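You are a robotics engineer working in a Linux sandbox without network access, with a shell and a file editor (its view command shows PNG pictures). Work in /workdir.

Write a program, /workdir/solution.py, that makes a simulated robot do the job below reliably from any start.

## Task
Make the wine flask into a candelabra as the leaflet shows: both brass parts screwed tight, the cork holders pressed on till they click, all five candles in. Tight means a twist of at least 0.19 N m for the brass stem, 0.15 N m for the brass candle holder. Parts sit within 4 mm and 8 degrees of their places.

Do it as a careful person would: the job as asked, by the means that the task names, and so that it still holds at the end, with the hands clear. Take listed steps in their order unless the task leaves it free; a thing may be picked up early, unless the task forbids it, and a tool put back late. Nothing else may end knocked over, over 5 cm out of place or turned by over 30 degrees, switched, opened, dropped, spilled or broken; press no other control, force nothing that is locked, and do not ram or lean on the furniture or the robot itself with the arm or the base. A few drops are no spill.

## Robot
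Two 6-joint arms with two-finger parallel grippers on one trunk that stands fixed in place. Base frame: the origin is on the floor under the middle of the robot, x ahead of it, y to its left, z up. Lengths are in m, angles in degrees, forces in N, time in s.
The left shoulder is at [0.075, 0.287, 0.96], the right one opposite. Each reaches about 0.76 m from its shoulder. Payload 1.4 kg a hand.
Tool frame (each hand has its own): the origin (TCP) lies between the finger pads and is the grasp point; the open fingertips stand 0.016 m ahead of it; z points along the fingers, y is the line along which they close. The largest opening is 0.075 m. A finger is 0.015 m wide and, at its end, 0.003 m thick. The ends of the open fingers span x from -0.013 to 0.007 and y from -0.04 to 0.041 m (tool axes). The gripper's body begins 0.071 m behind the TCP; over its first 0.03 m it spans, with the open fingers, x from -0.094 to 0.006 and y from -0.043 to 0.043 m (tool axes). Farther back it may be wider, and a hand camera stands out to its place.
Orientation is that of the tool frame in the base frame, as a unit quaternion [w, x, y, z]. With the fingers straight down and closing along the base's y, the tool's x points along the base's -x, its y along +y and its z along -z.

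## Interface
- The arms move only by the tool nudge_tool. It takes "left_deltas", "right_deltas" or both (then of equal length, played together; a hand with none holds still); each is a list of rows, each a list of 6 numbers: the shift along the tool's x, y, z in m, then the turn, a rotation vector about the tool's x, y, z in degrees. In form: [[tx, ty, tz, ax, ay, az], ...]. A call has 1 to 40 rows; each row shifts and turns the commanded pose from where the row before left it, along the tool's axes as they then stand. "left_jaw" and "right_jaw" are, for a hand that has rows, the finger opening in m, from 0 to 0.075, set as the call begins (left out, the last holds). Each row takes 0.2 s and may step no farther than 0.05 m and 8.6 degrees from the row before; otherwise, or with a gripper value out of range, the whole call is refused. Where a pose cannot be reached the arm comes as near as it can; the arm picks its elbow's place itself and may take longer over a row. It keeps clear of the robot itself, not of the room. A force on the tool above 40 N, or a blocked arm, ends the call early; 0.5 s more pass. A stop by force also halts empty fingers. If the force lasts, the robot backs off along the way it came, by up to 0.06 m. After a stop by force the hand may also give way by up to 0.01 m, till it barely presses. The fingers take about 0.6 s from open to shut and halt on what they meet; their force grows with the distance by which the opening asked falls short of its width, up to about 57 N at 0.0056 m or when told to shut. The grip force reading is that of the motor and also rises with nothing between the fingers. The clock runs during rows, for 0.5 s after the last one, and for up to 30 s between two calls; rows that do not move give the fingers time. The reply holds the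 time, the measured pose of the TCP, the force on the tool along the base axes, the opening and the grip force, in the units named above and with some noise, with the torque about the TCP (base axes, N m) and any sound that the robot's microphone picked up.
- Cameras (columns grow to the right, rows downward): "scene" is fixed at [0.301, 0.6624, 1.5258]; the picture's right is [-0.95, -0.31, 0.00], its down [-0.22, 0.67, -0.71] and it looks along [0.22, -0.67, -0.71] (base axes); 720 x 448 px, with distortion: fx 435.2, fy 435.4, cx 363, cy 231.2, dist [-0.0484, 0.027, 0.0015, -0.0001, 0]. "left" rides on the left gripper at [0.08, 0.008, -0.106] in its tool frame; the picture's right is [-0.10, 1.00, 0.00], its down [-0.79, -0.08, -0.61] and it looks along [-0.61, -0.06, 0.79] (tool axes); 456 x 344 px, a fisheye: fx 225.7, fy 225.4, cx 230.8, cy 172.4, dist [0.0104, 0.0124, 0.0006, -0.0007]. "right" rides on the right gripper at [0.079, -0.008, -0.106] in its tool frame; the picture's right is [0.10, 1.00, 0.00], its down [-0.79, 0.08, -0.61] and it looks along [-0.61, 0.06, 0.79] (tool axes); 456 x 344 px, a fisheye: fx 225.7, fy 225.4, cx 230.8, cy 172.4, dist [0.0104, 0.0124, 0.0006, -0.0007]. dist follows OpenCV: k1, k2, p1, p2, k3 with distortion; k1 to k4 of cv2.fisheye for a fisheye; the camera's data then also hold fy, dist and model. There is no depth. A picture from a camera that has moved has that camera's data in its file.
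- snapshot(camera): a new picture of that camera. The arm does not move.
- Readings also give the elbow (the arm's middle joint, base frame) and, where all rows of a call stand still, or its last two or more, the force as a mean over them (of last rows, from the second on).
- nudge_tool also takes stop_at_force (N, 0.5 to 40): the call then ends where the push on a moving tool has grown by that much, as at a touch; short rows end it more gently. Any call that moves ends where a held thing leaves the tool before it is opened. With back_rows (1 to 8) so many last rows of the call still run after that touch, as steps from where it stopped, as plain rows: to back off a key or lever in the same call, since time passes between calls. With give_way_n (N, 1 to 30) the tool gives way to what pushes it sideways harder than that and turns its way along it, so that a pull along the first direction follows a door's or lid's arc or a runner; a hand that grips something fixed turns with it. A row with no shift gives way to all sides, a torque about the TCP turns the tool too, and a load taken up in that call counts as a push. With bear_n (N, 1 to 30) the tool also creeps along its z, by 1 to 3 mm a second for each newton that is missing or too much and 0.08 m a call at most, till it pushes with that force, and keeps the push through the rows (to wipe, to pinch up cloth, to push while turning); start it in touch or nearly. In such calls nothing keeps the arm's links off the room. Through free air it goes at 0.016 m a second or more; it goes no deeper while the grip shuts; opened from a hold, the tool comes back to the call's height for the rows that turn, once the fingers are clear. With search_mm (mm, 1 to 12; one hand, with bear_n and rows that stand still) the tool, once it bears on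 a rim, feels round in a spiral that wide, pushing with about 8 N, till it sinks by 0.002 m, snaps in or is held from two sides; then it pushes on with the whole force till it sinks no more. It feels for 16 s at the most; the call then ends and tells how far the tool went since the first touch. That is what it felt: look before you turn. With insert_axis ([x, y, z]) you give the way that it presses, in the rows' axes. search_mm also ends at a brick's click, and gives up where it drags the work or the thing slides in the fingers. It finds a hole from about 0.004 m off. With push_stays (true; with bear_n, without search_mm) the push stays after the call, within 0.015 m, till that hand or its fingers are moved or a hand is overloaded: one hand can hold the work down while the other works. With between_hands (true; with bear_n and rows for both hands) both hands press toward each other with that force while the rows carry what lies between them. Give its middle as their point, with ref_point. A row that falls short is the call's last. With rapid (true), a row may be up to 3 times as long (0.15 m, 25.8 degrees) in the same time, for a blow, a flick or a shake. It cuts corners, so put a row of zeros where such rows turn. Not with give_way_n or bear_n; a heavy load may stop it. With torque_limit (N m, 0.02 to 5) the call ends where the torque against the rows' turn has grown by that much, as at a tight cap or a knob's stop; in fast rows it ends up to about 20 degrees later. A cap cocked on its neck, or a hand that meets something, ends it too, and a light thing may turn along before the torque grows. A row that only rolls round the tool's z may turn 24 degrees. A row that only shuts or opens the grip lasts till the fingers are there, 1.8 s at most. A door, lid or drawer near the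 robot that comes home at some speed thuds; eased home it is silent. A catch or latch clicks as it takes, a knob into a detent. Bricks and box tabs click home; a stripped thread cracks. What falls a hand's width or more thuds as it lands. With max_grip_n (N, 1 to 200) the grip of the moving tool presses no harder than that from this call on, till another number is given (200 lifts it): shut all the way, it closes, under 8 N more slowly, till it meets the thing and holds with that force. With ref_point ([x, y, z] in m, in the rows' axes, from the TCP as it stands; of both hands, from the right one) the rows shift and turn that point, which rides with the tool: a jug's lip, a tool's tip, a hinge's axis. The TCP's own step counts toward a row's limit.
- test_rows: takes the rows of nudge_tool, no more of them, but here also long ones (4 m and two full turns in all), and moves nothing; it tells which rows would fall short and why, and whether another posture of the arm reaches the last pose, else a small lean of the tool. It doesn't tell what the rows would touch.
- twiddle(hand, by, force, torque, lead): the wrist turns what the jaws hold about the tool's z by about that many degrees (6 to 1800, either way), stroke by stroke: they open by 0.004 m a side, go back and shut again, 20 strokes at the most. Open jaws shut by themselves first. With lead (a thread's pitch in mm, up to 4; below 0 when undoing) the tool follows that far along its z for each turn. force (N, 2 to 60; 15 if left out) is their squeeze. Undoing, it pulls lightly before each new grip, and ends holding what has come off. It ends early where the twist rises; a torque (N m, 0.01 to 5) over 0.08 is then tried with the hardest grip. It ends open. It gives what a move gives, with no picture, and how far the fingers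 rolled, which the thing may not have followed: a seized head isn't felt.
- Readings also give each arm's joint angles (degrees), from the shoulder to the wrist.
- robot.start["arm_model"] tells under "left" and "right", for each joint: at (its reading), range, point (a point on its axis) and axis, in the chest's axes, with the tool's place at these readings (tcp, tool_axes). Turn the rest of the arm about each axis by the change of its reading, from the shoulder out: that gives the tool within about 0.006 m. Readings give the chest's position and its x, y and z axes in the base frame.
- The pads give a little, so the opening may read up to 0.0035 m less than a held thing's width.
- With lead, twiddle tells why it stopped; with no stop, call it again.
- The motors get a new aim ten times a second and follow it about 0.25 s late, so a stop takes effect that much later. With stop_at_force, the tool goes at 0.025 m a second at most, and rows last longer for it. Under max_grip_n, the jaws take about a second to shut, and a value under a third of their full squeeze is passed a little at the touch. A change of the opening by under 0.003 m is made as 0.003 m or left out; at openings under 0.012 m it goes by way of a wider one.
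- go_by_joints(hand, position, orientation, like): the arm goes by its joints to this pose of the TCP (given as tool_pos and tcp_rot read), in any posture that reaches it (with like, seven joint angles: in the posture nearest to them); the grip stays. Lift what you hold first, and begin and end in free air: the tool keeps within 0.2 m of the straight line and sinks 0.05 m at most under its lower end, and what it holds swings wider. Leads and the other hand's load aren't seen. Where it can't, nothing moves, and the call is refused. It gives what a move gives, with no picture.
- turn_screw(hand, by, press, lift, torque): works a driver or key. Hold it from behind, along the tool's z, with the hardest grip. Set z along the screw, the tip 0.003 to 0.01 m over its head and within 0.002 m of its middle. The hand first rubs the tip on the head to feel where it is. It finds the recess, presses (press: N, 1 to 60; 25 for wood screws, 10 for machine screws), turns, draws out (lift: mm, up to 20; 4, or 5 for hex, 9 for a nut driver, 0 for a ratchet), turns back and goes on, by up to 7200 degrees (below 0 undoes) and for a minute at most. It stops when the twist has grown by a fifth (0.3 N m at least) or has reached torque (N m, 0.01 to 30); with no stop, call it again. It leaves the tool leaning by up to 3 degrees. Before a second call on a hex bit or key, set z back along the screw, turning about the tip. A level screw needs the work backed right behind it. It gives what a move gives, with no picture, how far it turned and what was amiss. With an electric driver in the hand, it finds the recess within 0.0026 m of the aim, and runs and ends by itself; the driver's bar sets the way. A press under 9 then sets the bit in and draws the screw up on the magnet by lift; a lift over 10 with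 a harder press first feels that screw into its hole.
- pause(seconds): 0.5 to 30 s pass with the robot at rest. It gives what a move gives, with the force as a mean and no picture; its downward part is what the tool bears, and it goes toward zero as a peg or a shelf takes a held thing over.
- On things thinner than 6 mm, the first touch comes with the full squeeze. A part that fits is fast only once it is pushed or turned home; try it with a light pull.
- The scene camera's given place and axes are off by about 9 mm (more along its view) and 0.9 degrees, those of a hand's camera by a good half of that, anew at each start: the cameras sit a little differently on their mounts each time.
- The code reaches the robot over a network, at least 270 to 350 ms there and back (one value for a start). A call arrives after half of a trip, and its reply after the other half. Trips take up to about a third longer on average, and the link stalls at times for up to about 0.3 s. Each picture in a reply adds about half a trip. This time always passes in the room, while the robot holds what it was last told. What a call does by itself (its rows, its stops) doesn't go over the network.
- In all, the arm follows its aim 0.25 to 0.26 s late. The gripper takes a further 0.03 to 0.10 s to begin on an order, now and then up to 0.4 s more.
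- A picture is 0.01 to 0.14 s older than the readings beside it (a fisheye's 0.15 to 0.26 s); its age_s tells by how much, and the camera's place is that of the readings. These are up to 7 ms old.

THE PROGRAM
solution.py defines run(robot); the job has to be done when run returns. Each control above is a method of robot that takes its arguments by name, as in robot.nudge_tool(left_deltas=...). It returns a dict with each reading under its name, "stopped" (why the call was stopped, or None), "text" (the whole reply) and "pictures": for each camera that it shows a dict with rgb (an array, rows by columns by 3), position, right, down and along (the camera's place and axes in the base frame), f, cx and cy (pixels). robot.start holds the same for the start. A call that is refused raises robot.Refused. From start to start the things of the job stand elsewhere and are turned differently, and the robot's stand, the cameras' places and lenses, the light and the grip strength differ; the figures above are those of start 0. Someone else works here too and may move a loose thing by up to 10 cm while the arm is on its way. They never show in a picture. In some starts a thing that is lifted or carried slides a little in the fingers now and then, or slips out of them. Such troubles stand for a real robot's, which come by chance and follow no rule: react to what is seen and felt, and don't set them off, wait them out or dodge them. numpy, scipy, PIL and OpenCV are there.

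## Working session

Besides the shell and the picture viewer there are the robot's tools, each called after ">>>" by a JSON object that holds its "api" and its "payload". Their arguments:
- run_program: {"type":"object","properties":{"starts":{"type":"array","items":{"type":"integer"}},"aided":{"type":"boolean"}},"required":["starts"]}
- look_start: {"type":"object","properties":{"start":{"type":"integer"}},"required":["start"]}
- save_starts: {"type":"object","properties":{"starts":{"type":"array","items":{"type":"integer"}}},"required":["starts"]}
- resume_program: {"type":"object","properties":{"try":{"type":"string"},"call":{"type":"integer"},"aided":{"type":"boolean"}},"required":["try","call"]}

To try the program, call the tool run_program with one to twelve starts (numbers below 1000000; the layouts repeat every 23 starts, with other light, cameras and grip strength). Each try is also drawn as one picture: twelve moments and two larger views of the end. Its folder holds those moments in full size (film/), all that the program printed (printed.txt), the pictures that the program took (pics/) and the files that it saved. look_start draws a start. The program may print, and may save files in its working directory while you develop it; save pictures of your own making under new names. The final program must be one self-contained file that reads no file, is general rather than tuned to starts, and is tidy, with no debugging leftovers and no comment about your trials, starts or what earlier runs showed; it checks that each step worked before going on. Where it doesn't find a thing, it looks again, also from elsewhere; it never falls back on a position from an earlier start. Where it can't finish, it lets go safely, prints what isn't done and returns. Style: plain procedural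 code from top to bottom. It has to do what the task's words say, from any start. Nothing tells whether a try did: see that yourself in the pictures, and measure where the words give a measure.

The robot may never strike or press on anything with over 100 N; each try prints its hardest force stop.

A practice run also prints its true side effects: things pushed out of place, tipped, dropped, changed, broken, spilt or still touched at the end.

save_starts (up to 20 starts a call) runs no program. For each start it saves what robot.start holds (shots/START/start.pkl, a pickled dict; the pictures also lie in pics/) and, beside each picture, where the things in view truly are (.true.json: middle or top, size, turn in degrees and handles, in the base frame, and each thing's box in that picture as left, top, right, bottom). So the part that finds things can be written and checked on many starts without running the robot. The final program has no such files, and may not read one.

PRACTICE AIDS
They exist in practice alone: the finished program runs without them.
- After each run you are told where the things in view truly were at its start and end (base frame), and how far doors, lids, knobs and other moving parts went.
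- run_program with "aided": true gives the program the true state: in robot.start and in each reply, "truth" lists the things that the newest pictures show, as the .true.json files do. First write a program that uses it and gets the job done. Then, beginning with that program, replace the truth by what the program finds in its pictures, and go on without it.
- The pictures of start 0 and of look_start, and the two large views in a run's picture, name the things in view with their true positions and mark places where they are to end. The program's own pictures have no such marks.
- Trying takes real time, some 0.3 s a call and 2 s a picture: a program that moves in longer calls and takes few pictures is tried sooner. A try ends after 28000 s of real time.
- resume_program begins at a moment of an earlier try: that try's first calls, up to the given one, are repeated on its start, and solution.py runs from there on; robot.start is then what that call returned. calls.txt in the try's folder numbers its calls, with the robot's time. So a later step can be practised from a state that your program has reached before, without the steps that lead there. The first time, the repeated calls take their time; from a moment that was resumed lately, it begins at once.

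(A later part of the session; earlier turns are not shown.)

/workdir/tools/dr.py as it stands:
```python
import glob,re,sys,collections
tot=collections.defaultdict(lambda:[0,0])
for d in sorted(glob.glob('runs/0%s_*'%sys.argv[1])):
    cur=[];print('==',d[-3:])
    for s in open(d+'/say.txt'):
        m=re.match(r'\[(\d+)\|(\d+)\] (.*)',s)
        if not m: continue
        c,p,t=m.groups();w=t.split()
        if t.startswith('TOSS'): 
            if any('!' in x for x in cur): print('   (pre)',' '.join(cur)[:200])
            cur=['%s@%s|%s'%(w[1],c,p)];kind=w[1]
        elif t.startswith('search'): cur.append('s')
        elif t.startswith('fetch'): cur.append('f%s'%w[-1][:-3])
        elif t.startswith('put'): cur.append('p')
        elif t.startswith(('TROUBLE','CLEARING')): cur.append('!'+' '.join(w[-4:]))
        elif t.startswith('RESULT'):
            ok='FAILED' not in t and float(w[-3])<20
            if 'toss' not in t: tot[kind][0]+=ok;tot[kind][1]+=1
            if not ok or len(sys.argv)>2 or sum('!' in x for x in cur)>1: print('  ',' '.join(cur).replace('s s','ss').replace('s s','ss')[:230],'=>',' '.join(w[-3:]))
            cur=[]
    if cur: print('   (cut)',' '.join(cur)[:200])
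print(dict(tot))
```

>>> {"api": "run_program", "payload": {"starts": [219,220,221,222,223,224,225,226,227,228,229,230], "aided": true}}

```text
start 219: the program ran to its end; ended at 2753 s after 1084 calls; force stops 0; side effects: none; picture: runs/054_start219/film.png
truly, at the start (base frame, m): copper drip pan middle [0.487, 0.065, 0.745], turned -72.0 degrees; wooden bead middle [0.28, 0.0, 0.752], turned 122.0 degrees; dark arm middle [0.553, 0.263, 0.753], turned -101.0 degrees; pale arm middle [0.495, 0.297, 0.753], turned -89.0 degrees; tin drip dish middle [0.435, 0.193, 0.744], turned 6.0 degrees; red candle middle [0.469, -0.314, 0.787], turned -83.0 degrees; tin drip dish middle [0.285, 0.093, 0.744], turned 166.0 degrees; red candle middle [0.474, -0.35, 0.787], turned -83.0 degrees; tin drip dish middle [0.316, 0.349, 0.744], turned -92.0 degrees; red candle middle [0.478, -0.386, 0.787], turned -83.0 degrees; tin drip dish middle [0.631, -0.062, 0.744], turned -46.0 degrees; red candle middle [0.483, -0.421, 0.787], turned -83.0 degrees; tin drip dish middle [0.341, 0.218, 0.744], turned 161.0 degrees; white candle middle [0.487, -0.457, 0.787], turned -83.0 degrees; brass stem middle [0.388, 0.096, 0.758], turned 21.0 degrees; brass candle holder middle [0.392, -0.169, 0.754], turned -14.0 degrees
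truly, at the end (base frame, m): copper drip pan middle [0.533, 0.315, 0.745], turned -37.0 degrees; wooden bead middle [0.373, 0.29, 0.752], turned 144.0 degrees; dark arm middle [0.48, 0.142, 0.753], turned -167.0 degrees; pale arm middle [0.63, 0.216, 0.754], turned -92.0 degrees; tin drip dish middle [0.433, 0.19, 0.744], turned 11.0 degrees; red candle middle [0.446, -0.199, 0.746], turned -55.0 degrees; tin drip dish middle [0.376, -0.377, 0.744], turned 24.0 degrees; red candle middle [0.474, -0.35, 0.787], turned -83.0 degrees; tin drip dish middle [0.316, 0.349, 0.744], turned -92.0 degrees; red candle middle [0.478, -0.386, 0.787], turned -83.0 degrees; tin drip dish middle [0.504, -0.825, 0.762], turned -70.0 degrees; red candle middle [0.483, -0.421, 0.787], turned -83.0 degrees; tin drip dish middle [0.341, 0.218, 0.744], turned 161.0 degrees; white candle middle [0.487, -0.457, 0.787], turned -83.0 degrees; brass stem middle [0.416, 0.365, 0.753], turned 50.0 degrees; brass candle holder middle [0.376, -0.173, 0.753], turned 74.0 degrees
The candelabra is complete.
calls 1084 steps left 0

start 220: the program ran to its end; ended at 2177 s after 889 calls; force stops 0; side effects: none; picture: runs/054_start220/film.png
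truly, at the start (base frame, m): copper drip pan middle [0.541, 0.063, 0.745], turned 90.0 degrees; dark arm middle [0.622, 0.127, 0.753], turned 74.0 degrees; pale arm middle [0.524, 0.25, 0.753], turned -94.0 degrees; tin drip dish middle [0.336, 0.168, 0.744], turned 78.0 degrees; red candle middle [0.495, -0.295, 0.787], turned -82.0 degrees; tin drip dish middle [0.264, 0.189, 0.744], turned 20.0 degrees; red candle middle [0.5, -0.33, 0.787], turned -82.0 degrees; tin drip dish middle [0.466, 0.275, 0.744], turned 96.0 degrees; red candle middle [0.505, -0.366, 0.787], turned -82.0 degrees; tin drip dish middle [0.353, 0.395, 0.744], turned 76.0 degrees; red candle middle [0.509, -0.402, 0.787], turned -82.0 degrees; tin drip dish middle [0.392, 0.28, 0.744], turned -8.0 degrees; white candle middle [0.514, -0.438, 0.787], turned -82.0 degrees; brass stem middle [0.343, -0.022, 0.758], turned 26.0 degrees; brass candle holder middle [0.321, -0.127, 0.754], turned 57.0 degrees; cork candle holder middle [0.273, 0.111, 0.754], turned -71.0 degrees
truly, at the end (base frame, m): copper drip pan middle [0.376, 0.187, 0.75], turned 23.0 degrees; wooden bead middle [0.404, -0.497, 0.752], turned -114.0 degrees; dark arm middle [0.508, -0.125, 0.753], turned -152.0 degrees; pale arm middle [0.582, 0.281, 0.753], turned -33.0 degrees; tin drip dish middle [0.333, 0.167, 0.744], turned 74.0 degrees; red candle middle [0.605, -0.258, 0.783], turned 139.0 degrees; tin drip dish middle [0.264, 0.189, 0.744], turned 20.0 degrees; red candle middle [0.499, -0.33, 0.787], turned -82.0 degrees; tin drip dish middle [0.524, 0.21, 0.744], turned 150.0 degrees; red candle middle [0.504, -0.366, 0.787], turned -82.0 degrees; tin drip dish middle [0.353, 0.395, 0.744], turned 76.0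 degrees; red candle middle [0.509, -0.402, 0.787], turned -82.0 degrees; tin drip dish middle [0.391, 0.281, 0.744], turned -9.0 degrees; white candle middle [0.514, -0.437, 0.787], turned -82.0 degrees; brass stem middle [0.567, 0.39, 0.781], turned -63.0 degrees; brass candle holder middle [0.392, -0.251, 0.753], turned -170.0 degrees
The candelabra is complete.
calls 889 steps left 0

start 221: the program ran to its end; ended at 2516 s after 967 calls; force stops 0; side effects: none; picture: runs/054_start221/film.png
truly, at the start (base frame, m): copper drip pan middle [0.632, -0.083, 0.745], turned -14.0 degrees; wooden bead middle [0.334, -0.199, 0.752], turned 165.0 degrees; dark arm middle [0.582, 0.216, 0.753], turned -96.0 degrees; pale arm middle [0.465, 0.056, 0.753], turned 4.0 degrees; tin drip dish middle [0.503, 0.182, 0.744], turned -164.0 degrees; red candle middle [0.534, -0.256, 0.787], turned -84.0 degrees; tin drip dish middle [0.416, 0.224, 0.744], turned -163.0 degrees; red candle middle [0.538, -0.292, 0.787], turned -84.0 degrees; tin drip dish middle [0.325, -0.028, 0.744], turned -123.0 degrees; red candle middle [0.541, -0.328, 0.787], turned -84.0 degrees; tin drip dish middle [0.426, 0.118, 0.744], turned 155.0 degrees; red candle middle [0.545, -0.363, 0.787], turned -84.0 degrees; tin drip dish middle [0.424, 0.343, 0.744], turned 60.0 degrees; white candle middle [0.549, -0.399, 0.787], turned -84.0 degrees; brass stem middle [0.645, 0.011, 0.758], turned 25.0 degrees; brass candle holder middle [0.688, -0.233, 0.754], turned 51.0 degrees
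truly, at the end (base frame, m): copper drip pan middle [0.545, -0.502, 0.745], turned -78.0 degrees; wooden bead middle [0.334, -0.199, 0.752], turned 165.0 degrees; dark arm middle [0.572, 0.254, 0.753], turned 171.0 degrees; pale arm middle [0.536, -0.313, 0.779], turned 44.0 degrees; tin drip dish middle [0.7, 0.077, 0.744], turned 178.0 degrees; red candle middle [0.534, -0.256, 0.787], turned -84.0 degrees; tin drip dish middle [0.416, 0.224, 0.744], turned -163.0 degrees; red candle middle [0.532, -0.288, 0.788], turned -95.0 degrees; tin drip dish middle [0.386, -0.359, 0.744], turned -168.0 degrees; red candle middle [0.541, -0.327, 0.787], turned -91.0 degrees; tin drip dish middle [0.426, 0.118, 0.744], turned 155.0 degrees; red candle middle [0.544, -0.363, 0.787], turned -84.0 degrees; tin drip dish middle [0.424, 0.343, 0.744], turned 60.0 degrees; white candle middle [0.552, -0.31, 0.768], turned -171.0 degrees; brass stem middle [0.534, 0.378, 0.753], turned -124.0 degrees; brass candle holder middle [0.555, -0.143, 0.754], turned -11.0 degrees
The candelabra is complete.
calls 967 steps left 0

start 222: the program ran to its end; ended at 2683 s after 1049 calls; force stops 0; side effects: none; picture: runs/054_start222/film.png
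truly, at the start (base frame, m): copper drip pan middle [0.618, -0.311, 0.745], turned 119.0 degrees; wooden bead middle [0.466, 0.036, 0.752], turned -139.0 degrees; dark arm middle [0.398, 0.183, 0.753], turned -98.0 degrees; pale arm middle [0.542, 0.164, 0.753], turned -104.0 degrees; tin drip dish middle [0.328, -0.181, 0.744], turned -2.0 degrees; red candle middle [0.398, -0.376, 0.787], turned -82.0 degrees; tin drip dish middle [0.567, -0.017, 0.744], turned 34.0 degrees; red candle middle [0.403, -0.412, 0.787], turned -82.0 degrees; tin drip dish middle [0.312, 0.278, 0.744], turned -61.0 degrees; red candle middle [0.408, -0.447, 0.787], turned -82.0 degrees; tin drip dish middle [0.494, 0.315, 0.744], turned 122.0 degrees; red candle middle [0.414, -0.483, 0.787], turned -82.0 degrees; tin drip dish middle [0.28, 0.161, 0.744], turned 25.0 degrees; white candle middle [0.419, -0.519, 0.787], turned -82.0 degrees; brass stem middle [0.645, -0.113, 0.758], turned 45.0 degrees; brass candle holder middle [0.32, -0.475, 0.754], turned -56.0 degrees
truly, at the end (base frame, m): copper drip pan middle [0.615, -0.468, 0.745], turned 110.0 degrees; wooden bead middle [0.542, -0.169, 0.752], turned 7.0 degrees; dark arm middle [0.468, 0.242, 0.753], turned 178.0 degrees; pale arm middle [0.61, 0.133, 0.749], turned -104.0 degrees; tin drip dish middle [0.328, -0.181, 0.744], turned -2.0 degrees; red candle middle [0.399, -0.376, 0.787], turned -82.0 degrees; tin drip dish middle [0.44, -0.229, 0.744], turned 96.0 degrees; red candle middle [0.405, -0.407, 0.788], turned -73.0 degrees; tin drip dish middle [0.312, 0.278, 0.744], turned -61.0 degrees; red candle middle [0.409, -0.447, 0.787], turned -82.0 degrees; tin drip dish middle [0.494, 0.315, 0.744], turned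 122.0 degrees; red candle middle [0.415, -0.483, 0.787], turned -82.0 degrees; tin drip dish middle [0.28, 0.161, 0.744], turned 25.0 degrees; white candle middle [0.587, -0.228, 0.783], turned -102.0 degrees; brass stem middle [0.533, 0.153, 0.753], turned 150.0 degrees; brass candle holder middle [0.354, -0.3, 0.753], turned 94.0 degrees
The candelabra is complete.
calls 1049 steps left 0

start 223: the program ran to its end; ended at 2911 s after 1107 calls; force stops 0; side effects: none; picture: runs/054_start223/film.png
truly, at the start (base frame, m): copper drip pan middle [0.341, 0.177, 0.745], turned -166.0 degrees; wooden bead middle [0.363, 0.086, 0.752], turned 124.0 degrees; dark arm middle [0.555, 0.27, 0.753], turned -87.0 degrees; pale arm middle [0.499, 0.301, 0.753], turned 90.0 degrees; tin drip dish middle [0.308, 0.019, 0.744], turned 87.0 degrees; red candle middle [0.426, -0.235, 0.787], turned -86.0 degrees; tin drip dish middle [0.32, 0.32, 0.744], turned 20.0 degrees; red candle middle [0.428, -0.271, 0.787], turned -86.0 degrees; tin drip dish middle [0.496, 0.135, 0.744], turned 137.0 degrees; red candle middle [0.431, -0.307, 0.787], turned -86.0 degrees; tin drip dish middle [0.321, -0.092, 0.744], turned 175.0 degrees; red candle middle [0.434, -0.343, 0.787], turned -86.0 degrees; tin drip dish middle [0.43, 0.273, 0.744], turned -65.0 degrees; white candle middle [0.436, -0.378, 0.787], turned -86.0 degrees; brass stem middle [0.643, -0.158, 0.758], turned -121.0 degrees; brass candle holder middle [0.636, -0.254, 0.754], turned -173.0 degrees
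truly, at the end (base frame, m): copper drip pan middle [0.564, 0.127, 0.745], turned 59.0 degrees; wooden bead middle [0.4, 0.359, 0.752], turned -175.0 degrees; dark arm middle [0.572, 0.215, 0.753], turned -26.0 degrees; pale arm middle [0.542, 0.417, 0.753], turned 166.0 degrees; tin drip dish middle [0.577, -0.247, 0.744], turned -31.0 degrees; red candle middle [0.426, -0.235, 0.787], turned -86.0 degrees; tin drip dish middle [0.32, 0.32, 0.744], turned 20.0 degrees; red candle middle [0.429, -0.271, 0.787], turned -86.0 degrees; tin drip dish middle [0.48, 0.141, 0.744], turned 142.0 degrees; red candle middle [0.399, -0.511, 0.746], turned -114.0 degrees; tin drip dish middle [0.615, -0.263, 0.762], turned 151.0 degrees; red candle middle [0.435, -0.342, 0.787], turned -86.0 degrees; tin drip dish middle [0.43, 0.273, 0.744], turned -65.0 degrees; white candle middle [0.437, -0.378, 0.787], turned -86.0 degrees; brass stem middle [0.589, -0.139, 0.781], turned 75.0 degrees; brass candle holder middle [0.636, -0.254, 0.754], turned -173.0 degrees
EXC ion.py", line 2453, in call
    raise KeyboardInterrupt('stopped from outside')
KeyboardInterrupt: stopped from outside

calls 1107 steps left 2

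start 224: the program ran to its end; ended at 1977 s after 828 calls; force stops 0; side effects: none; picture: runs/054_start224/film.png
truly, at the start (base frame, m): copper drip pan middle [0.602, -0.051, 0.745], turned 85.0 degrees; wooden bead middle [0.578, 0.084, 0.752], turned -174.0 degrees; dark arm middle [0.59, 0.285, 0.753], turned -86.0 degrees; pale arm middle [0.429, 0.285, 0.753], turned -5.0 degrees; tin drip dish middle [0.487, 0.097, 0.744], turned 135.0 degrees; red candle middle [0.372, -0.362, 0.787], turned -60.0 degrees; tin drip dish middle [0.36, 0.09, 0.744], turned 104.0 degrees; red candle middle [0.39, -0.393, 0.787], turned -60.0 degrees; tin drip dish middle [0.499, 0.188, 0.744], turned -59.0 degrees; red candle middle [0.408, -0.424, 0.787], turned -60.0 degrees; tin drip dish middle [0.291, 0.199, 0.744], turned 81.0 degrees; red candle middle [0.426, -0.455, 0.787], turned -60.0 degrees; tin drip dish middle [0.39, -0.046, 0.744], turned 166.0 degrees; white candle middle [0.444, -0.486, 0.787], turned -60.0 degrees; brass stem middle [0.293, -0.13, 0.758], turned 106.0 degrees; brass candle holder middle [0.61, -0.145, 0.754], turned -82.0 degrees
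truly, at the end (base frame, m): 
The candelabra is complete.
calls 828 steps left 0

start 225: the program ran to its end; ended at 2827 s after 1092 calls; force stops 0; side effects: wc stem on the floor; wc dish3 on the floor; picture: runs/054_start225/film.png
truly, at the start (base frame, m): copper drip pan middle [0.65, 0.015, 0.745], turned 1.0 degrees; wooden bead middle [0.447, 0.184, 0.752], turned -23.0 degrees; dark arm middle [0.63, 0.215, 0.753], turned 92.0 degrees; pale arm middle [0.528, 0.209, 0.753], turned -79.0 degrees; tin drip dish middle [0.376, 0.165, 0.744], turned 106.0 degrees; red candle middle [0.561, -0.454, 0.787], turned -126.0 degrees; tin drip dish middle [0.368, 0.328, 0.744], turned 6.0 degrees; red candle middle [0.54, -0.483, 0.787], turned -126.0 degrees; tin drip dish middle [0.443, 0.295, 0.744], turned -2.0 degrees; red candle middle [0.519, -0.512, 0.787], turned -126.0 degrees; tin drip dish middle [0.553, 0.028, 0.744], turned -123.0 degrees; red candle middle [0.498, -0.541, 0.787], turned -126.0 degrees; tin drip dish middle [0.361, 0.259, 0.744], turned -25.0 degrees; white candle middle [0.477, -0.57, 0.787], turned -126.0 degrees; brass stem middle [0.419, 0.059, 0.758], turned -166.0 degrees; brass candle holder middle [0.412, -0.076, 0.754], turned 83.0 degrees
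truly, at the end (base frame, m): copper drip pan middle [0.582, -0.147, 0.745], turned 141.0 degrees; wooden bead middle [0.421, 0.18, 0.752], turned 8.0 degrees; dark arm middle [0.419, -0.221, 0.753], turned -156.0 degrees; pale arm middle [0.597, 0.291, 0.753], turned 8.0 degrees; tin drip dish middle [0.376, 0.165, 0.744], turned 106.0 degrees; red candle middle [0.596, -0.222, 0.783], turned 119.0 degrees; tin drip dish middle [0.368, 0.328, 0.744], turned 6.0 degrees; red candle middle [0.539, -0.482, 0.787], turned -125.0 degrees; red candle middle [0.518, -0.512, 0.787], turned -125.0 degrees; tin drip dish middle [0.548, 0.014, 0.744], turned -113.0 degrees; red candle middle [0.497, -0.541, 0.787], turned -125.0 degrees; tin drip dish middle [0.361, 0.259, 0.744], turned -25.0 degrees; white candle middle [0.429, -0.155, 0.747], turned -67.0 degrees; brass stem middle [-0.003, -0.285, 0.018], turned 121.0 degrees; brass candle holder middle [0.545, -0.252, 0.754], turned 159.0 degrees; cork candle holder middle [0.554, -0.351, 0.754], turned 32.0 degrees
The candelabra is complete.
calls 1092 steps left 0

start 226: the program ran to its end; ended at 2047 s after 785 calls; force stops 0; side effects: none; picture: runs/054_start226/film.png
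truly, at the start (base frame, m): copper drip pan middle [0.3, -0.146, 0.745], turned 47.0 degrees; wooden bead middle [0.276, 0.337, 0.752], turned -172.0 degrees; dark arm middle [0.555, 0.273, 0.753], turned -90.0 degrees; pale arm middle [0.384, 0.163, 0.753], turned -87.0 degrees; tin drip dish middle [0.328, -0.037, 0.744], turned -48.0 degrees; red candle middle [0.641, -0.172, 0.787], turned -99.0 degrees; tin drip dish middle [0.346, 0.336, 0.744], turned -120.0 degrees; red candle middle [0.636, -0.207, 0.787], turned -99.0 degrees; tin drip dish middle [0.324, 0.153, 0.744], turned -158.0 degrees; red candle middle [0.63, -0.243, 0.787], turned -99.0 degrees; tin drip dish middle [0.303, 0.075, 0.744], turned 175.0 degrees; red candle middle [0.625, -0.279, 0.787], turned -99.0 degrees; tin drip dish middle [0.497, 0.124, 0.744], turned -3.0 degrees; white candle middle [0.619, -0.314, 0.787], turned -99.0 degrees; brass stem middle [0.43, -0.17, 0.758], turned 153.0 degrees; brass candle holder middle [0.544, -0.156, 0.754], turned 113.0 degrees
truly, at the end (base frame, m): copper drip pan middle [0.511, -0.377, 0.745], turned 19.0 degrees; wooden bead middle [0.276, 0.337, 0.752], turned -172.0 degrees; dark arm middle [0.497, 0.222, 0.753], turned 148.0 degrees; pale arm middle [0.551, -0.496, 0.753], turned 145.0 degrees; tin drip dish middle [0.543, 0.279, 0.744], turned 31.0 degrees; red candle middle [0.641, -0.172, 0.787], turned -99.0 degrees; tin drip dish middle [0.346, 0.336, 0.744], turned -120.0 degrees; red candle middle [0.635, -0.207, 0.787], turned -99.0 degrees; tin drip dish middle [0.324, 0.153, 0.744], turned -158.0 degrees; red candle middle [0.63, -0.243, 0.787], turned -99.0 degrees; tin drip dish middle [0.472, 0.428, 0.744],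 turned -93.0 degrees; red candle middle [0.377, -0.383, 0.747], turned 138.0 degrees; tin drip dish middle [0.481, 0.106, 0.744], turned -31.0 degrees; white candle middle [0.619, -0.314, 0.787], turned -99.0 degrees; brass stem middle [0.591, -0.429, 0.781], turned -31.0 degrees; brass candle holder middle [0.389, 0.21, 0.753], turned -47.0 degrees
The candelabra is complete.
calls 785 steps left 0

start 227: the program ran to its end; ended at 2678 s after 1000 calls; force stops 0; side effects: none; picture: runs/054_start227/film.png
truly, at the start (base frame, m): copper drip pan middle [0.537, 0.115, 0.745], turned -91.0 degrees; wooden bead middle [0.472, 0.12, 0.752], turned 52.0 degrees; dark arm middle [0.604, 0.377, 0.753], turned 65.0 degrees; pale arm middle [0.49, 0.294, 0.753], turned 76.0 degrees; tin drip dish middle [0.354, 0.051, 0.744], turned -78.0 degrees; red candle middle [0.491, -0.211, 0.787], turned -121.0 degrees; tin drip dish middle [0.621, 0.062, 0.744], turned -94.0 degrees; red candle middle [0.472, -0.242, 0.787], turned -121.0 degrees; tin drip dish middle [0.352, 0.151, 0.744], turned 176.0 degrees; red candle middle [0.454, -0.273, 0.787], turned -121.0 degrees; tin drip dish middle [0.359, 0.317, 0.744], turned -159.0 degrees; red candle middle [0.435, -0.303, 0.787], turned -121.0 degrees; tin drip dish middle [0.461, 0.473, 0.744], turned -35.0 degrees; white candle middle [0.417, -0.334, 0.787], turned -121.0 degrees; brass stem middle [0.265, 0.011, 0.758], turned -172.0 degrees; brass candle holder middle [0.344, -0.142, 0.754], turned 8.0 degrees
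truly, at the end (base frame, m): copper drip pan middle [0.609, -0.492, 0.745], turned -162.0 degrees; wooden bead middle [0.588, 0.328, 0.752], turned -158.0 degrees; dark arm middle [0.594, -0.104, 0.753], turned 22.0 degrees; pale arm middle [0.567, 0.216, 0.753], turned -20.0 degrees; tin drip dish middle [0.552, -0.265, 0.744], turned -119.0 degrees; red candle middle [0.491, -0.211, 0.787], turned -121.0 degrees; tin drip dish middle [0.585, 0.418, 0.744], turned 1.0 degrees; red candle middle [0.472, -0.242, 0.787], turned -121.0 degrees; tin drip dish middle [0.352, 0.151, 0.744], turned 176.0 degrees; red candle middle [0.454, -0.273, 0.787], turned -121.0 degrees; tin drip dish middle [0.339, 0.316, 0.744], turned -163.0 degrees; red candle middle [0.435, -0.303, 0.787], turned -121.0 degrees; tin drip dish middle [0.461, 0.473, 0.744], turned -35.0 degrees; white candle middle [0.417, -0.334, 0.787], turned -121.0 degrees; brass stem middle [0.523, 0.14, 0.758], turned -70.0 degrees; brass candle holder middle [0.359, -0.275, 0.753], turned -39.0 degrees
The candelabra is complete.
calls 1000 steps left 0

start 228: the program ran to its end; ended at 2472 s after 969 calls; force stops 0; side effects: none; picture: runs/054_start228/film.png
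truly, at the start (base frame, m): copper drip pan middle [0.666, -0.136, 0.745], turned -97.0 degrees; wooden bead middle [0.462, 0.032, 0.752], turned -147.0 degrees; dark arm middle [0.563, 0.158, 0.753], turned -86.0 degrees; pale arm middle [0.484, 0.373, 0.753], turned -159.0 degrees; tin drip dish middle [0.395, 0.124, 0.744], turned -65.0 degrees; red candle middle [0.558, -0.368, 0.787], turned -71.0 degrees; tin drip dish middle [0.305, 0.071, 0.744], turned -163.0 degrees; red candle middle [0.57, -0.402, 0.787], turned -71.0 degrees; tin drip dish middle [0.303, 0.197, 0.744], turned 156.0 degrees; red candle middle [0.582, -0.436, 0.787], turned -71.0 degrees; tin drip dish middle [0.331, -0.003, 0.744], turned 65.0 degrees; red candle middle [0.594, -0.47, 0.787], turned -71.0 degrees; tin drip dish middle [0.443, 0.256, 0.744], turned 75.0 degrees; white candle middle [0.606, -0.504, 0.787], turned -71.0 degrees; brass stem middle [0.321, 0.351, 0.758], turned -139.0 degrees; brass candle holder middle [0.58, -0.303, 0.754], turned 127.0 degrees
truly, at the end (base frame, m): copper drip pan middle [0.344, -0.289, 0.768], turned 51.0 degrees; wooden bead middle [0.43, 0.17, 0.752], turned -51.0 degrees; dark arm middle [0.532, 0.248, 0.753], turned -49.0 degrees; pale arm middle [0.537, -0.1, 0.753], turned 38.0 degrees; tin drip dish middle [0.551, 0.344, 0.744], turned -30.0 degrees; red candle middle [0.478, -0.38, 0.747], turned 26.0 degrees; tin drip dish middle [0.363, -0.487, 0.744], turned 67.0 degrees; red candle middle [0.57, -0.402, 0.787], turned -71.0 degrees; tin drip dish middle [0.303, 0.197, 0.744], turned 156.0 degrees; red candle middle [0.582, -0.436, 0.787], turned -71.0 degrees; tin drip dish middle [0.573, -0.287, 0.744], turned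 -13.0 degrees; red candle middle [0.594, -0.47, 0.787], turned -71.0 degrees; tin drip dish middle [0.442, 0.25, 0.744], turned 75.0 degrees; white candle middle [0.606, -0.504, 0.787], turned -71.0 degrees; brass stem middle [0.413, 0.359, 0.752], turned -54.0 degrees; brass candle holder middle [0.396, -0.394, 0.753], turned 128.0 degrees
The candelabra is complete.
calls 969 steps left 0

start 229: the program ran to its end; ended at 2963 s after 1134 calls; force stops 0; side effects: none; picture: runs/054_start229/film.png
truly, at the start (base frame, m): copper drip pan middle [0.556, -0.042, 0.745], turned -105.0 degrees; wooden bead middle [0.386, 0.045, 0.752], turned -132.0 degrees; dark arm middle [0.524, 0.265, 0.753], turned 68.0 degrees; pale arm middle [0.438, 0.136, 0.753], turned -95.0 degrees; tin drip dish middle [0.411, 0.37, 0.744], turned -97.0 degrees; red candle middle [0.436, -0.212, 0.787], turned -90.0 degrees; tin drip dish middle [0.227, -0.045, 0.744], turned -147.0 degrees; red candle middle [0.436, -0.248, 0.787], turned -90.0 degrees; tin drip dish middle [0.328, 0.34, 0.744], turned -141.0 degrees; red candle middle [0.436, -0.284, 0.787], turned -90.0 degrees; tin drip dish middle [0.25, 0.107, 0.744], turned 170.0 degrees; red candle middle [0.436, -0.32, 0.787], turned -90.0 degrees; tin drip dish middle [0.236, 0.188, 0.744], turned 79.0 degrees; white candle middle [0.437, -0.356, 0.787], turned -90.0 degrees; brass stem middle [0.333, 0.217, 0.758], turned 170.0 degrees; brass candle holder middle [0.225, -0.206, 0.754], turned 176.0 degrees
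truly, at the end (base frame, m): copper drip pan middle [0.506, -0.146, 0.745], turned -170.0 degrees; wooden bead middle [0.536, 0.114, 0.752], turned -103.0 degrees; dark arm middle [0.575, 0.382, 0.753], turned 11.0 degrees; pale arm middle [0.503, -0.479, 0.753], turned 163.0 degrees; tin drip dish middle [0.411, 0.37, 0.744], turned -97.0 degrees; red candle middle [0.437, -0.212, 0.787], turned -87.0 degrees; tin drip dish middle [0.582, -0.21, 0.744], turned 96.0 degrees; red candle middle [0.439, -0.248, 0.787], turned -87.0 degrees; tin drip dish middle [0.317, 0.352, 0.744], turned -149.0 degrees; red candle middle [0.44, -0.284, 0.787], turned -86.0 degrees; tin drip dish middle [0.555, -0.403, 0.744], turned 171.0 degrees; red candle middle [0.444, -0.085, 0.747], turned 168.0 degrees; tin drip dish middle [0.236, 0.188, 0.744], turned 79.0 degrees; white candle middle [0.443, -0.356, 0.787], turned -89.0 degrees; brass stem middle [0.441, 0.28, 0.753], turned 122.0 degrees; brass candle holder middle [0.344, -0.52, 0.753], turned -131.0 degrees
EXC ion.py", line 2453, in call
    raise KeyboardInterrupt('stopped from outside')
KeyboardInterrupt: stopped from outside

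calls 1134 steps left 1

start 230: the program ran to its end; ended at 2602 s after 1030 calls; force stops 0; side effects: none; picture: runs/054_start230/film.png
truly, at the start (base frame, m): copper drip pan middle [0.374, -0.107, 0.745], turned -138.0 degrees; wooden bead middle [0.416, 0.035, 0.752], turned 34.0 degrees; dark arm middle [0.676, 0.232, 0.753], turned 75.0 degrees; pale arm middle [0.478, 0.315, 0.753], turned -13.0 degrees; tin drip dish middle [0.434, 0.115, 0.744], turned -112.0 degrees; red candle middle [0.588, -0.328, 0.787], turned -126.0 degrees; tin drip dish middle [0.565, 0.098, 0.744], turned -101.0 degrees; red candle middle [0.567, -0.357, 0.787], turned -126.0 degrees; tin drip dish middle [0.507, -0.015, 0.744], turned 17.0 degrees; red candle middle [0.545, -0.386, 0.787], turned -126.0 degrees; tin drip dish middle [0.522, 0.201, 0.744], turned 104.0 degrees; red candle middle [0.524, -0.415, 0.787], turned -126.0 degrees; tin drip dish middle [0.46, -0.09, 0.744], turned 11.0 degrees; white candle middle [0.503, -0.444, 0.787], turned -126.0 degrees; brass stem middle [0.401, -0.23, 0.758], turned -12.0 degrees; brass candle holder middle [0.571, 0.027, 0.754], turned -132.0 degrees
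truly, at the end (base frame, m): copper drip pan middle [0.479, -0.147, 0.769], turned -74.0 degrees; wooden bead middle [0.434, 0.213, 0.752], turned 62.0 degrees; dark arm middle [0.572, 0.355, 0.753], turned 177.0 degrees; pale arm middle [0.58, 0.297, 0.753], turned -5.0 degrees; tin drip dish middle [0.434, 0.115, 0.744], turned -112.0 degrees; red candle middle [0.588, -0.327, 0.787], turned -126.0 degrees; tin drip dish middle [0.565, 0.098, 0.744], turned -101.0 degrees; red candle middle [0.567, -0.356, 0.787], turned -126.0 degrees; tin drip dish middle [0.572, -0.507, 0.744], turned -40.0 degrees; red candle middle [0.546, -0.386, 0.787], turned -126.0 degrees; tin drip dish middle [0.522, 0.201, 0.744], turned 104.0 degrees; red candle middle [0.525, -0.41, 0.788], turned -130.0 degrees; tin drip dish middle [0.463, -0.337, 0.744], turned -29.0 degrees; white candle middle [0.582, -0.136, 0.746], turned -74.0 degrees; brass stem middle [0.16, -0.119, 0.063], turned 25.0 degrees; brass candle holder middle [0.424, -0.2, 0.753], turned -137.0 degrees
EXC ion.py", line 2453, in call
    raise KeyboardInterrupt('stopped from outside')
KeyboardInterrupt: stopped from outside

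calls 1030 steps left 3
```

```bash
cd /workdir; python3 tools/dr.py 54
```

```text
== 219
   (pre) p !where it was put f40
   holder@389|103 !cannot be got at f57 !not where it was !cannot be got at !cannot be got at f50 p !where it was put s f40 !not where it was f50 p f15 => 1 4.08 7
   dish@613|152 sssssssssssssss !drip dish was found => FAILED regain ('dish',)
   pale@709|173 s !cannot be got at !cannot be got at !cannot be got at !cannot be got at !cannot be got at !cannot be got at !cannot be got at => FAILED regain ('pale',)
   (cut) p
== 220
   (pre) f40 p !where it was put s f25 p f45 p f40
   bead@357|90 f51 p f35 => 180 10.35 1
   (cut) p
== 221
   (pre) f30 p f35 !not where it was f40 p f50 p f57 p f25 p f40
   dish@205|52 sssssssssssssss !drip dish was found => FAILED regain ('dish',)
   (pre) p !where it was put f40
   white@669|168 ss !cannot be got at !cannot be got at !cannot be got at !cannot be got at !cannot be got at !cannot be got at !cannot be got at => FAILED regain ('white',)
   pale@790|190 s !cannot be got at !cannot be got at !cannot be got at !cannot be got at !cannot be got at !cannot be got at !cannot be got at => FAILED regain ('pale',)
   (cut) p
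== 222
   bead@210|56 s f38 !bead was not caught f46 p f5 => 180 14.26 2
   pale@414|104 s !pale arm was found => FAILED regain ('pale',)
   stem@562|138 !cannot be got at !cannot be got at !cannot be got at !cannot be got at !cannot be got at f56 !stem was not caught f46 p f34 => 1 13.36 7
   (pre) p !where it was put f35
   (pre) p !where it was put f35
   (cut) p
== 223
   pale@243|66 s f45 p !where it was put s f30 !not where it wass f40 => 1 10.05 3
   (pre) p f35 !now the measured one s f30 p f45 !not where it was f36 !not where it was f30 p f40
   stem@584|147 f25 !now the measured one f41 p f19 !now the measured one sss f45 => 0 10.95 3
   red@920|227 f0 p f35 !the other way round f35 !not where it wass f0 => 2 11.56 3
   (cut) p f32 !not where it was s s s f40 !not where it was s s s s s s
== 224
   bead@314|81 s f35 => 180 8.35 1
   (cut) p
== 225
   white@176|49 f5 !the other way round f0 !the other way round f10 => 5 5.00 3
   dish@471|119 sssssssssssssss !drip dish was found => FAILED regain ('dish',)
   dark@674|170 !cannot be got at f29 !arm was not caught s f30 p !where it was put f35 p f35 => 1 3.53 4
   pale@857|213 f35 !now the measured one f35 p f40 !now the measured one s f35 => 0 2.61 3
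   stem@1009|250 sssssssssssssss !brassstem was found => FAILED regain ('stem',)
== 226
   (cut) p
== 227
   (pre) f50 p f51 !not where it was f30 p f25 p f40
   dark@217|54 f49 !arm was not caught f19 !not where it was f45 p f50 p f40 => 1 13.86 3
   holder@379|93 s f40 !not where it was f35 !not where it was f35 !not where it was f35 !not where it was f35 !not where it wass f36 p f5 => 3 13.54 6
   (pre) p f40 !not where it was f35
   (cut) p
== 228
   (pre) f35 !not where it was s f35 p f45 p f40 p f45 p f25 p f45
   cork@886|229 sssssssssssssss !cork holder was found => FAILED regain ('cork',)
== 229
   stem@335|87 sssssssssss !cannot be got at f22 !to the brassstem f28 p !where it was put f24 => 1 7.52 4
   cork@613|155 s f51 p !where it was put f5 !not where it was f5 !not where it was f11 !not where it was f40 => 0 278.72 5
   pan@789|194 f45 !not where it was !cannot be got at !cannot be got at !cannot be got at !cannot be got at !cannot be got at f25 p f30 => 1 8.11 7
   (cut) red@1115|272 !cannot be got at
== 230
   stem@283|76 sssssssssssssss !brassstem was found => FAILED regain ('stem',)
   cork@464|120 !cannot be got at !cannot be got at !cannot be got at !cannot be got at !cannot be got at !cannot be got at f26 => 0 270.27 7
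   (pre) p !where it was put f45 p f40
   dark@656|156 f27 !arm was not caught s f29 p !where it was put s !cannot be got at f30 p f40 p f45 => 0 9.83 4
   (cut) p
{'bead': [2, 5], 'stem': [10, 12], 'holder': [11, 11], 'dish': [8, 11], 'pale': [9, 12], 'dark': [12, 12], 'pan': [12, 12], 'red': [6, 6], 'cork': [7, 8], 'white': [3, 4]}
```

```bash
cd /workdir && cat f.sh; ./f.sh 54_222 410 470 | cut -c1-200 | head -50; echo ======; ./f.sh 54_219 705 740 | cut -c1-200 | head -30; echo =====; ./f.sh 54_227 375 520 'watch|tap' | cut -c1-200 | head -70
```

```text
#!/bin/bash
# f.sh run from to [extra filter]
awk -F'[[|]' -v a=$2 -v b=$3 '$2+0>=a && $2+0<=b' /workdir/runs/0${1%_*}_start${1#*_}/say.txt | grep -v "${4:- tap \|  see\|  hold\|   at \|  line }" | cut -c1-${W:-170}
[410|103]   got 16.90 [0.8 0.4 1.7]
[414|104] TOSS pale [524. 103. 891.] 56.31
[421|104] STEP regain pale
[421|104]   watch right 1.79 212.00 True
[425|105]   watch left 2.27 191.00 True
[429|106] search ['pale'] [620.  50. 740.]
[429|106]   watch left 0.99 301.00 True
[431|107]   ENDS pale [623.  99. 749.] 90.00 294.00 0.33 False
[433|107]   watch left 1.01 269.00 True
[437|108] TROUBLE no pale arm was found 
[441|108] RESULT FAILED regain ('pale',)
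[441|108] STEP toss white
[441|108] bring white 4.79
[441|108] fetch white right [ 398. -526.  787.] pitch 40.00
[450|111]   got 12.00 [ 0.8 -0.3  0.4]
[454|112] TOSS white [ 465. -414.  976.] 51.02
[455|112] TEXT ['heard: thud']
[461|112] STEP regain white
[461|112]   watch right 1.62 170.00 True
[465|113]   watch right 2.37 199.00 True
[467|114]   ENDS pale [622.  99. 749.] 90.00 387.00 0.33 False
[469|114] surplus pale [622.17  99.19 749.  ]
[469|114] search ['white'] [ 465. -430.  740.]
[469|114]   watch right 0.95 225.00 True
======
[705|172]   got 17.00 [-0.8  0.3  0.1]
[709|173] TOSS pale [510. 147. 932.] 62.56
[716|173] STEP regain pale
[716|173]   watch right 2.32 208.00 True
[720|174]   watch right 1.67 177.00 True
[724|175] search ['pale'] [505. 295. 740.]
[724|175]   watch left 0.93 301.00 True
[726|176]   ENDS pale [634. 216. 756.] 56.03 356.00 0.25 False
[728|176]   watch left 1.06 262.00 True
[732|177] TROUBLE the pale arm cannot be got at 
[736|177]   watch right 2.19 192.00 True
[738|178]   ENDS holder [ 378. -174.  754.] 90.01 293.00 0.06 False
[740|178]   watch right 1.79 222.00 True
=====
[375|92]   got 27.20 [ 0.1 -0.8  0.8]
[377|93]   hold r 0.59 1 False [ 9.8  0.2 24.7] [-0.59 -0.01 -0.81]
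[379|93] TOSS holder [ 379. -139.  919.] 61.13
[380|93] TEXT ['heard: thud, thud']
[386|93] STEP regain holder
[386|93]   watch left 2.50 218.00 True
[388|94]   ENDS dark [ 581. -105.  753.] 0.00 379.00 0.12 False
[390|94]   watch right 1.67 203.00 True
[392|95]   ENDS pan [ 594. -494.  745.] 0.00 385.00 0.10 False
[392|95]   ENDS dark [ 581. -105.  753.] 0.00 373.00 0.26 False
[394|95] surplus cork [ 390.1  -126.56  753.8 ]
[394|95] search ['holder'] [ 390. -120.  740.]
[394|95]   watch right 1.02 190.00 True
[396|96]   ENDS dark [ 581. -105.  753.] 0.00 295.00 0.26 False
[396|96]   ENDS holder [ 281. -245.  754.] 180.00 246.00 0.15 False
[398|96] surplus cork [ 404.75 -150.74  754.  ]
[398|96]   watch right 1.02 183.00 True
[400|97]   ENDS dark [ 581. -105.  753.] 0.00 426.00 0.20 False
[400|97]   ENDS holder [ 281. -246.  754.] 180.00 184.00 0.16 False
[402|97] shift holder 26.37 90
[402|97] fetch holder right [ 281. -246.  754.] pitch 40.00
[406|98] TROUBLE the brass holder is not where it was 
[412|98]   watch left 2.31 205.00 True
[414|99]   ENDS dark [ 581. -105.  753.] 0.00 443.00 0.09 False
[414|99]   ENDS holder [ 281. -246.  754.] 90.00 395.00 0.11 False
[416|99]   watch right 1.70 205.00 True
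[418|100]   ENDS pan [ 594. -494.  745.] 0.00 435.00 0.06 False
[418|100]   ENDS dark [ 581. -105.  753.] 0.00 304.00 0.34 False
[420|100]   watch right 1.02 184.00 True
[422|101]   ENDS dark [ 581. -105.  753.] 0.00 433.00 0.13 False
[424|101] bring holder 6.96
[424|101] fetch holder right [ 281. -246.  754.] pitch 35.00
[428|102] TROUBLE the brass holder is not where it was 
[434|102]   watch left 2.34 176.00 True
[436|103]   ENDS dark [ 581. -105.  753.] 0.00 405.00 0.09 False
[436|103]   ENDS holder [ 280. -248.  754.] 90.00 409.00 0.13 False
[438|103]   watch right 1.79 200.00 True
[440|104]   ENDS pan [ 594. -494.  745.] 0.00 365.00 0.11 False
[440|104]   ENDS dark [ 581. -105.  753.] 0.00 371.00 0.21 False
[442|104]   watch right 1.10 179.00 True
[444|105]   ENDS dark [ 581. -105.  753.] 0.00 446.00 0.12 False
[446|105] bring holder 8.43
[446|105] fetch holder right [ 280. -248.  754.] pitch 35.00
[450|106] TROUBLE the brass holder is not where it was 
[457|106]   watch left 2.19 196.00 True
[459|107]   ENDS holder [ 281. -246.  754.] 90.00 371.00 0.12 False
[461|107]   watch right 1.63 209.00 True
[463|108]   ENDS pan [ 594. -494.  745.] 0.00 450.00 0.05 False
[463|108]   ENDS dark [ 581. -105.  753.] 0.00 300.00 0.25 False
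[465|108]   watch right 1.18 189.00 True
[467|109]   ENDS dark [ 581. -105.  753.] 0.00 441.00 0.11 False
[469|109] bring holder 8.07
[469|109] fetch holder right [ 281. -246.  754.] pitch 35.00
[473|110] TROUBLE the brass holder is not where it was 
[479|110]   watch left 2.47 218.00 True
[481|111]   ENDS dark [ 581. -105.  753.] 0.00 444.00 0.09 False
[481|111]   ENDS holder [ 280. -246.  754.] 90.00 445.00 0.12 False
[483|111]   watch right 1.65 206.00 True
[485|112]   ENDS pan [ 594. -494.  745.] 0.00 402.00 0.08 False
[485|112]   ENDS dark [ 581. -105.  753.] 0.00 372.00 0.29 False
[487|112]   watch right 1.07 185.00 True
[489|113]   ENDS dark [ 581. -105.  753.] 0.00 449.00 0.11 False
[491|113] bring holder 3.26
[491|113] fetch holder right [ 280. -246.  754.] pitch 35.00
[495|114] TROUBLE the brass holder is not where it was 
[502|114]   watch left 2.29 201.00 True
[504|115]   ENDS dark [ 581. -105.  753.] 0.00 411.00 0.12 False
[506|115]   watch right 1.62 208.00 True
[508|116]   ENDS pan [ 594. -494.  745.] 0.00 450.00 0.05 False
[508|116]   ENDS dark [ 581. -105.  753.] 0.00 287.00 0.04 False
```

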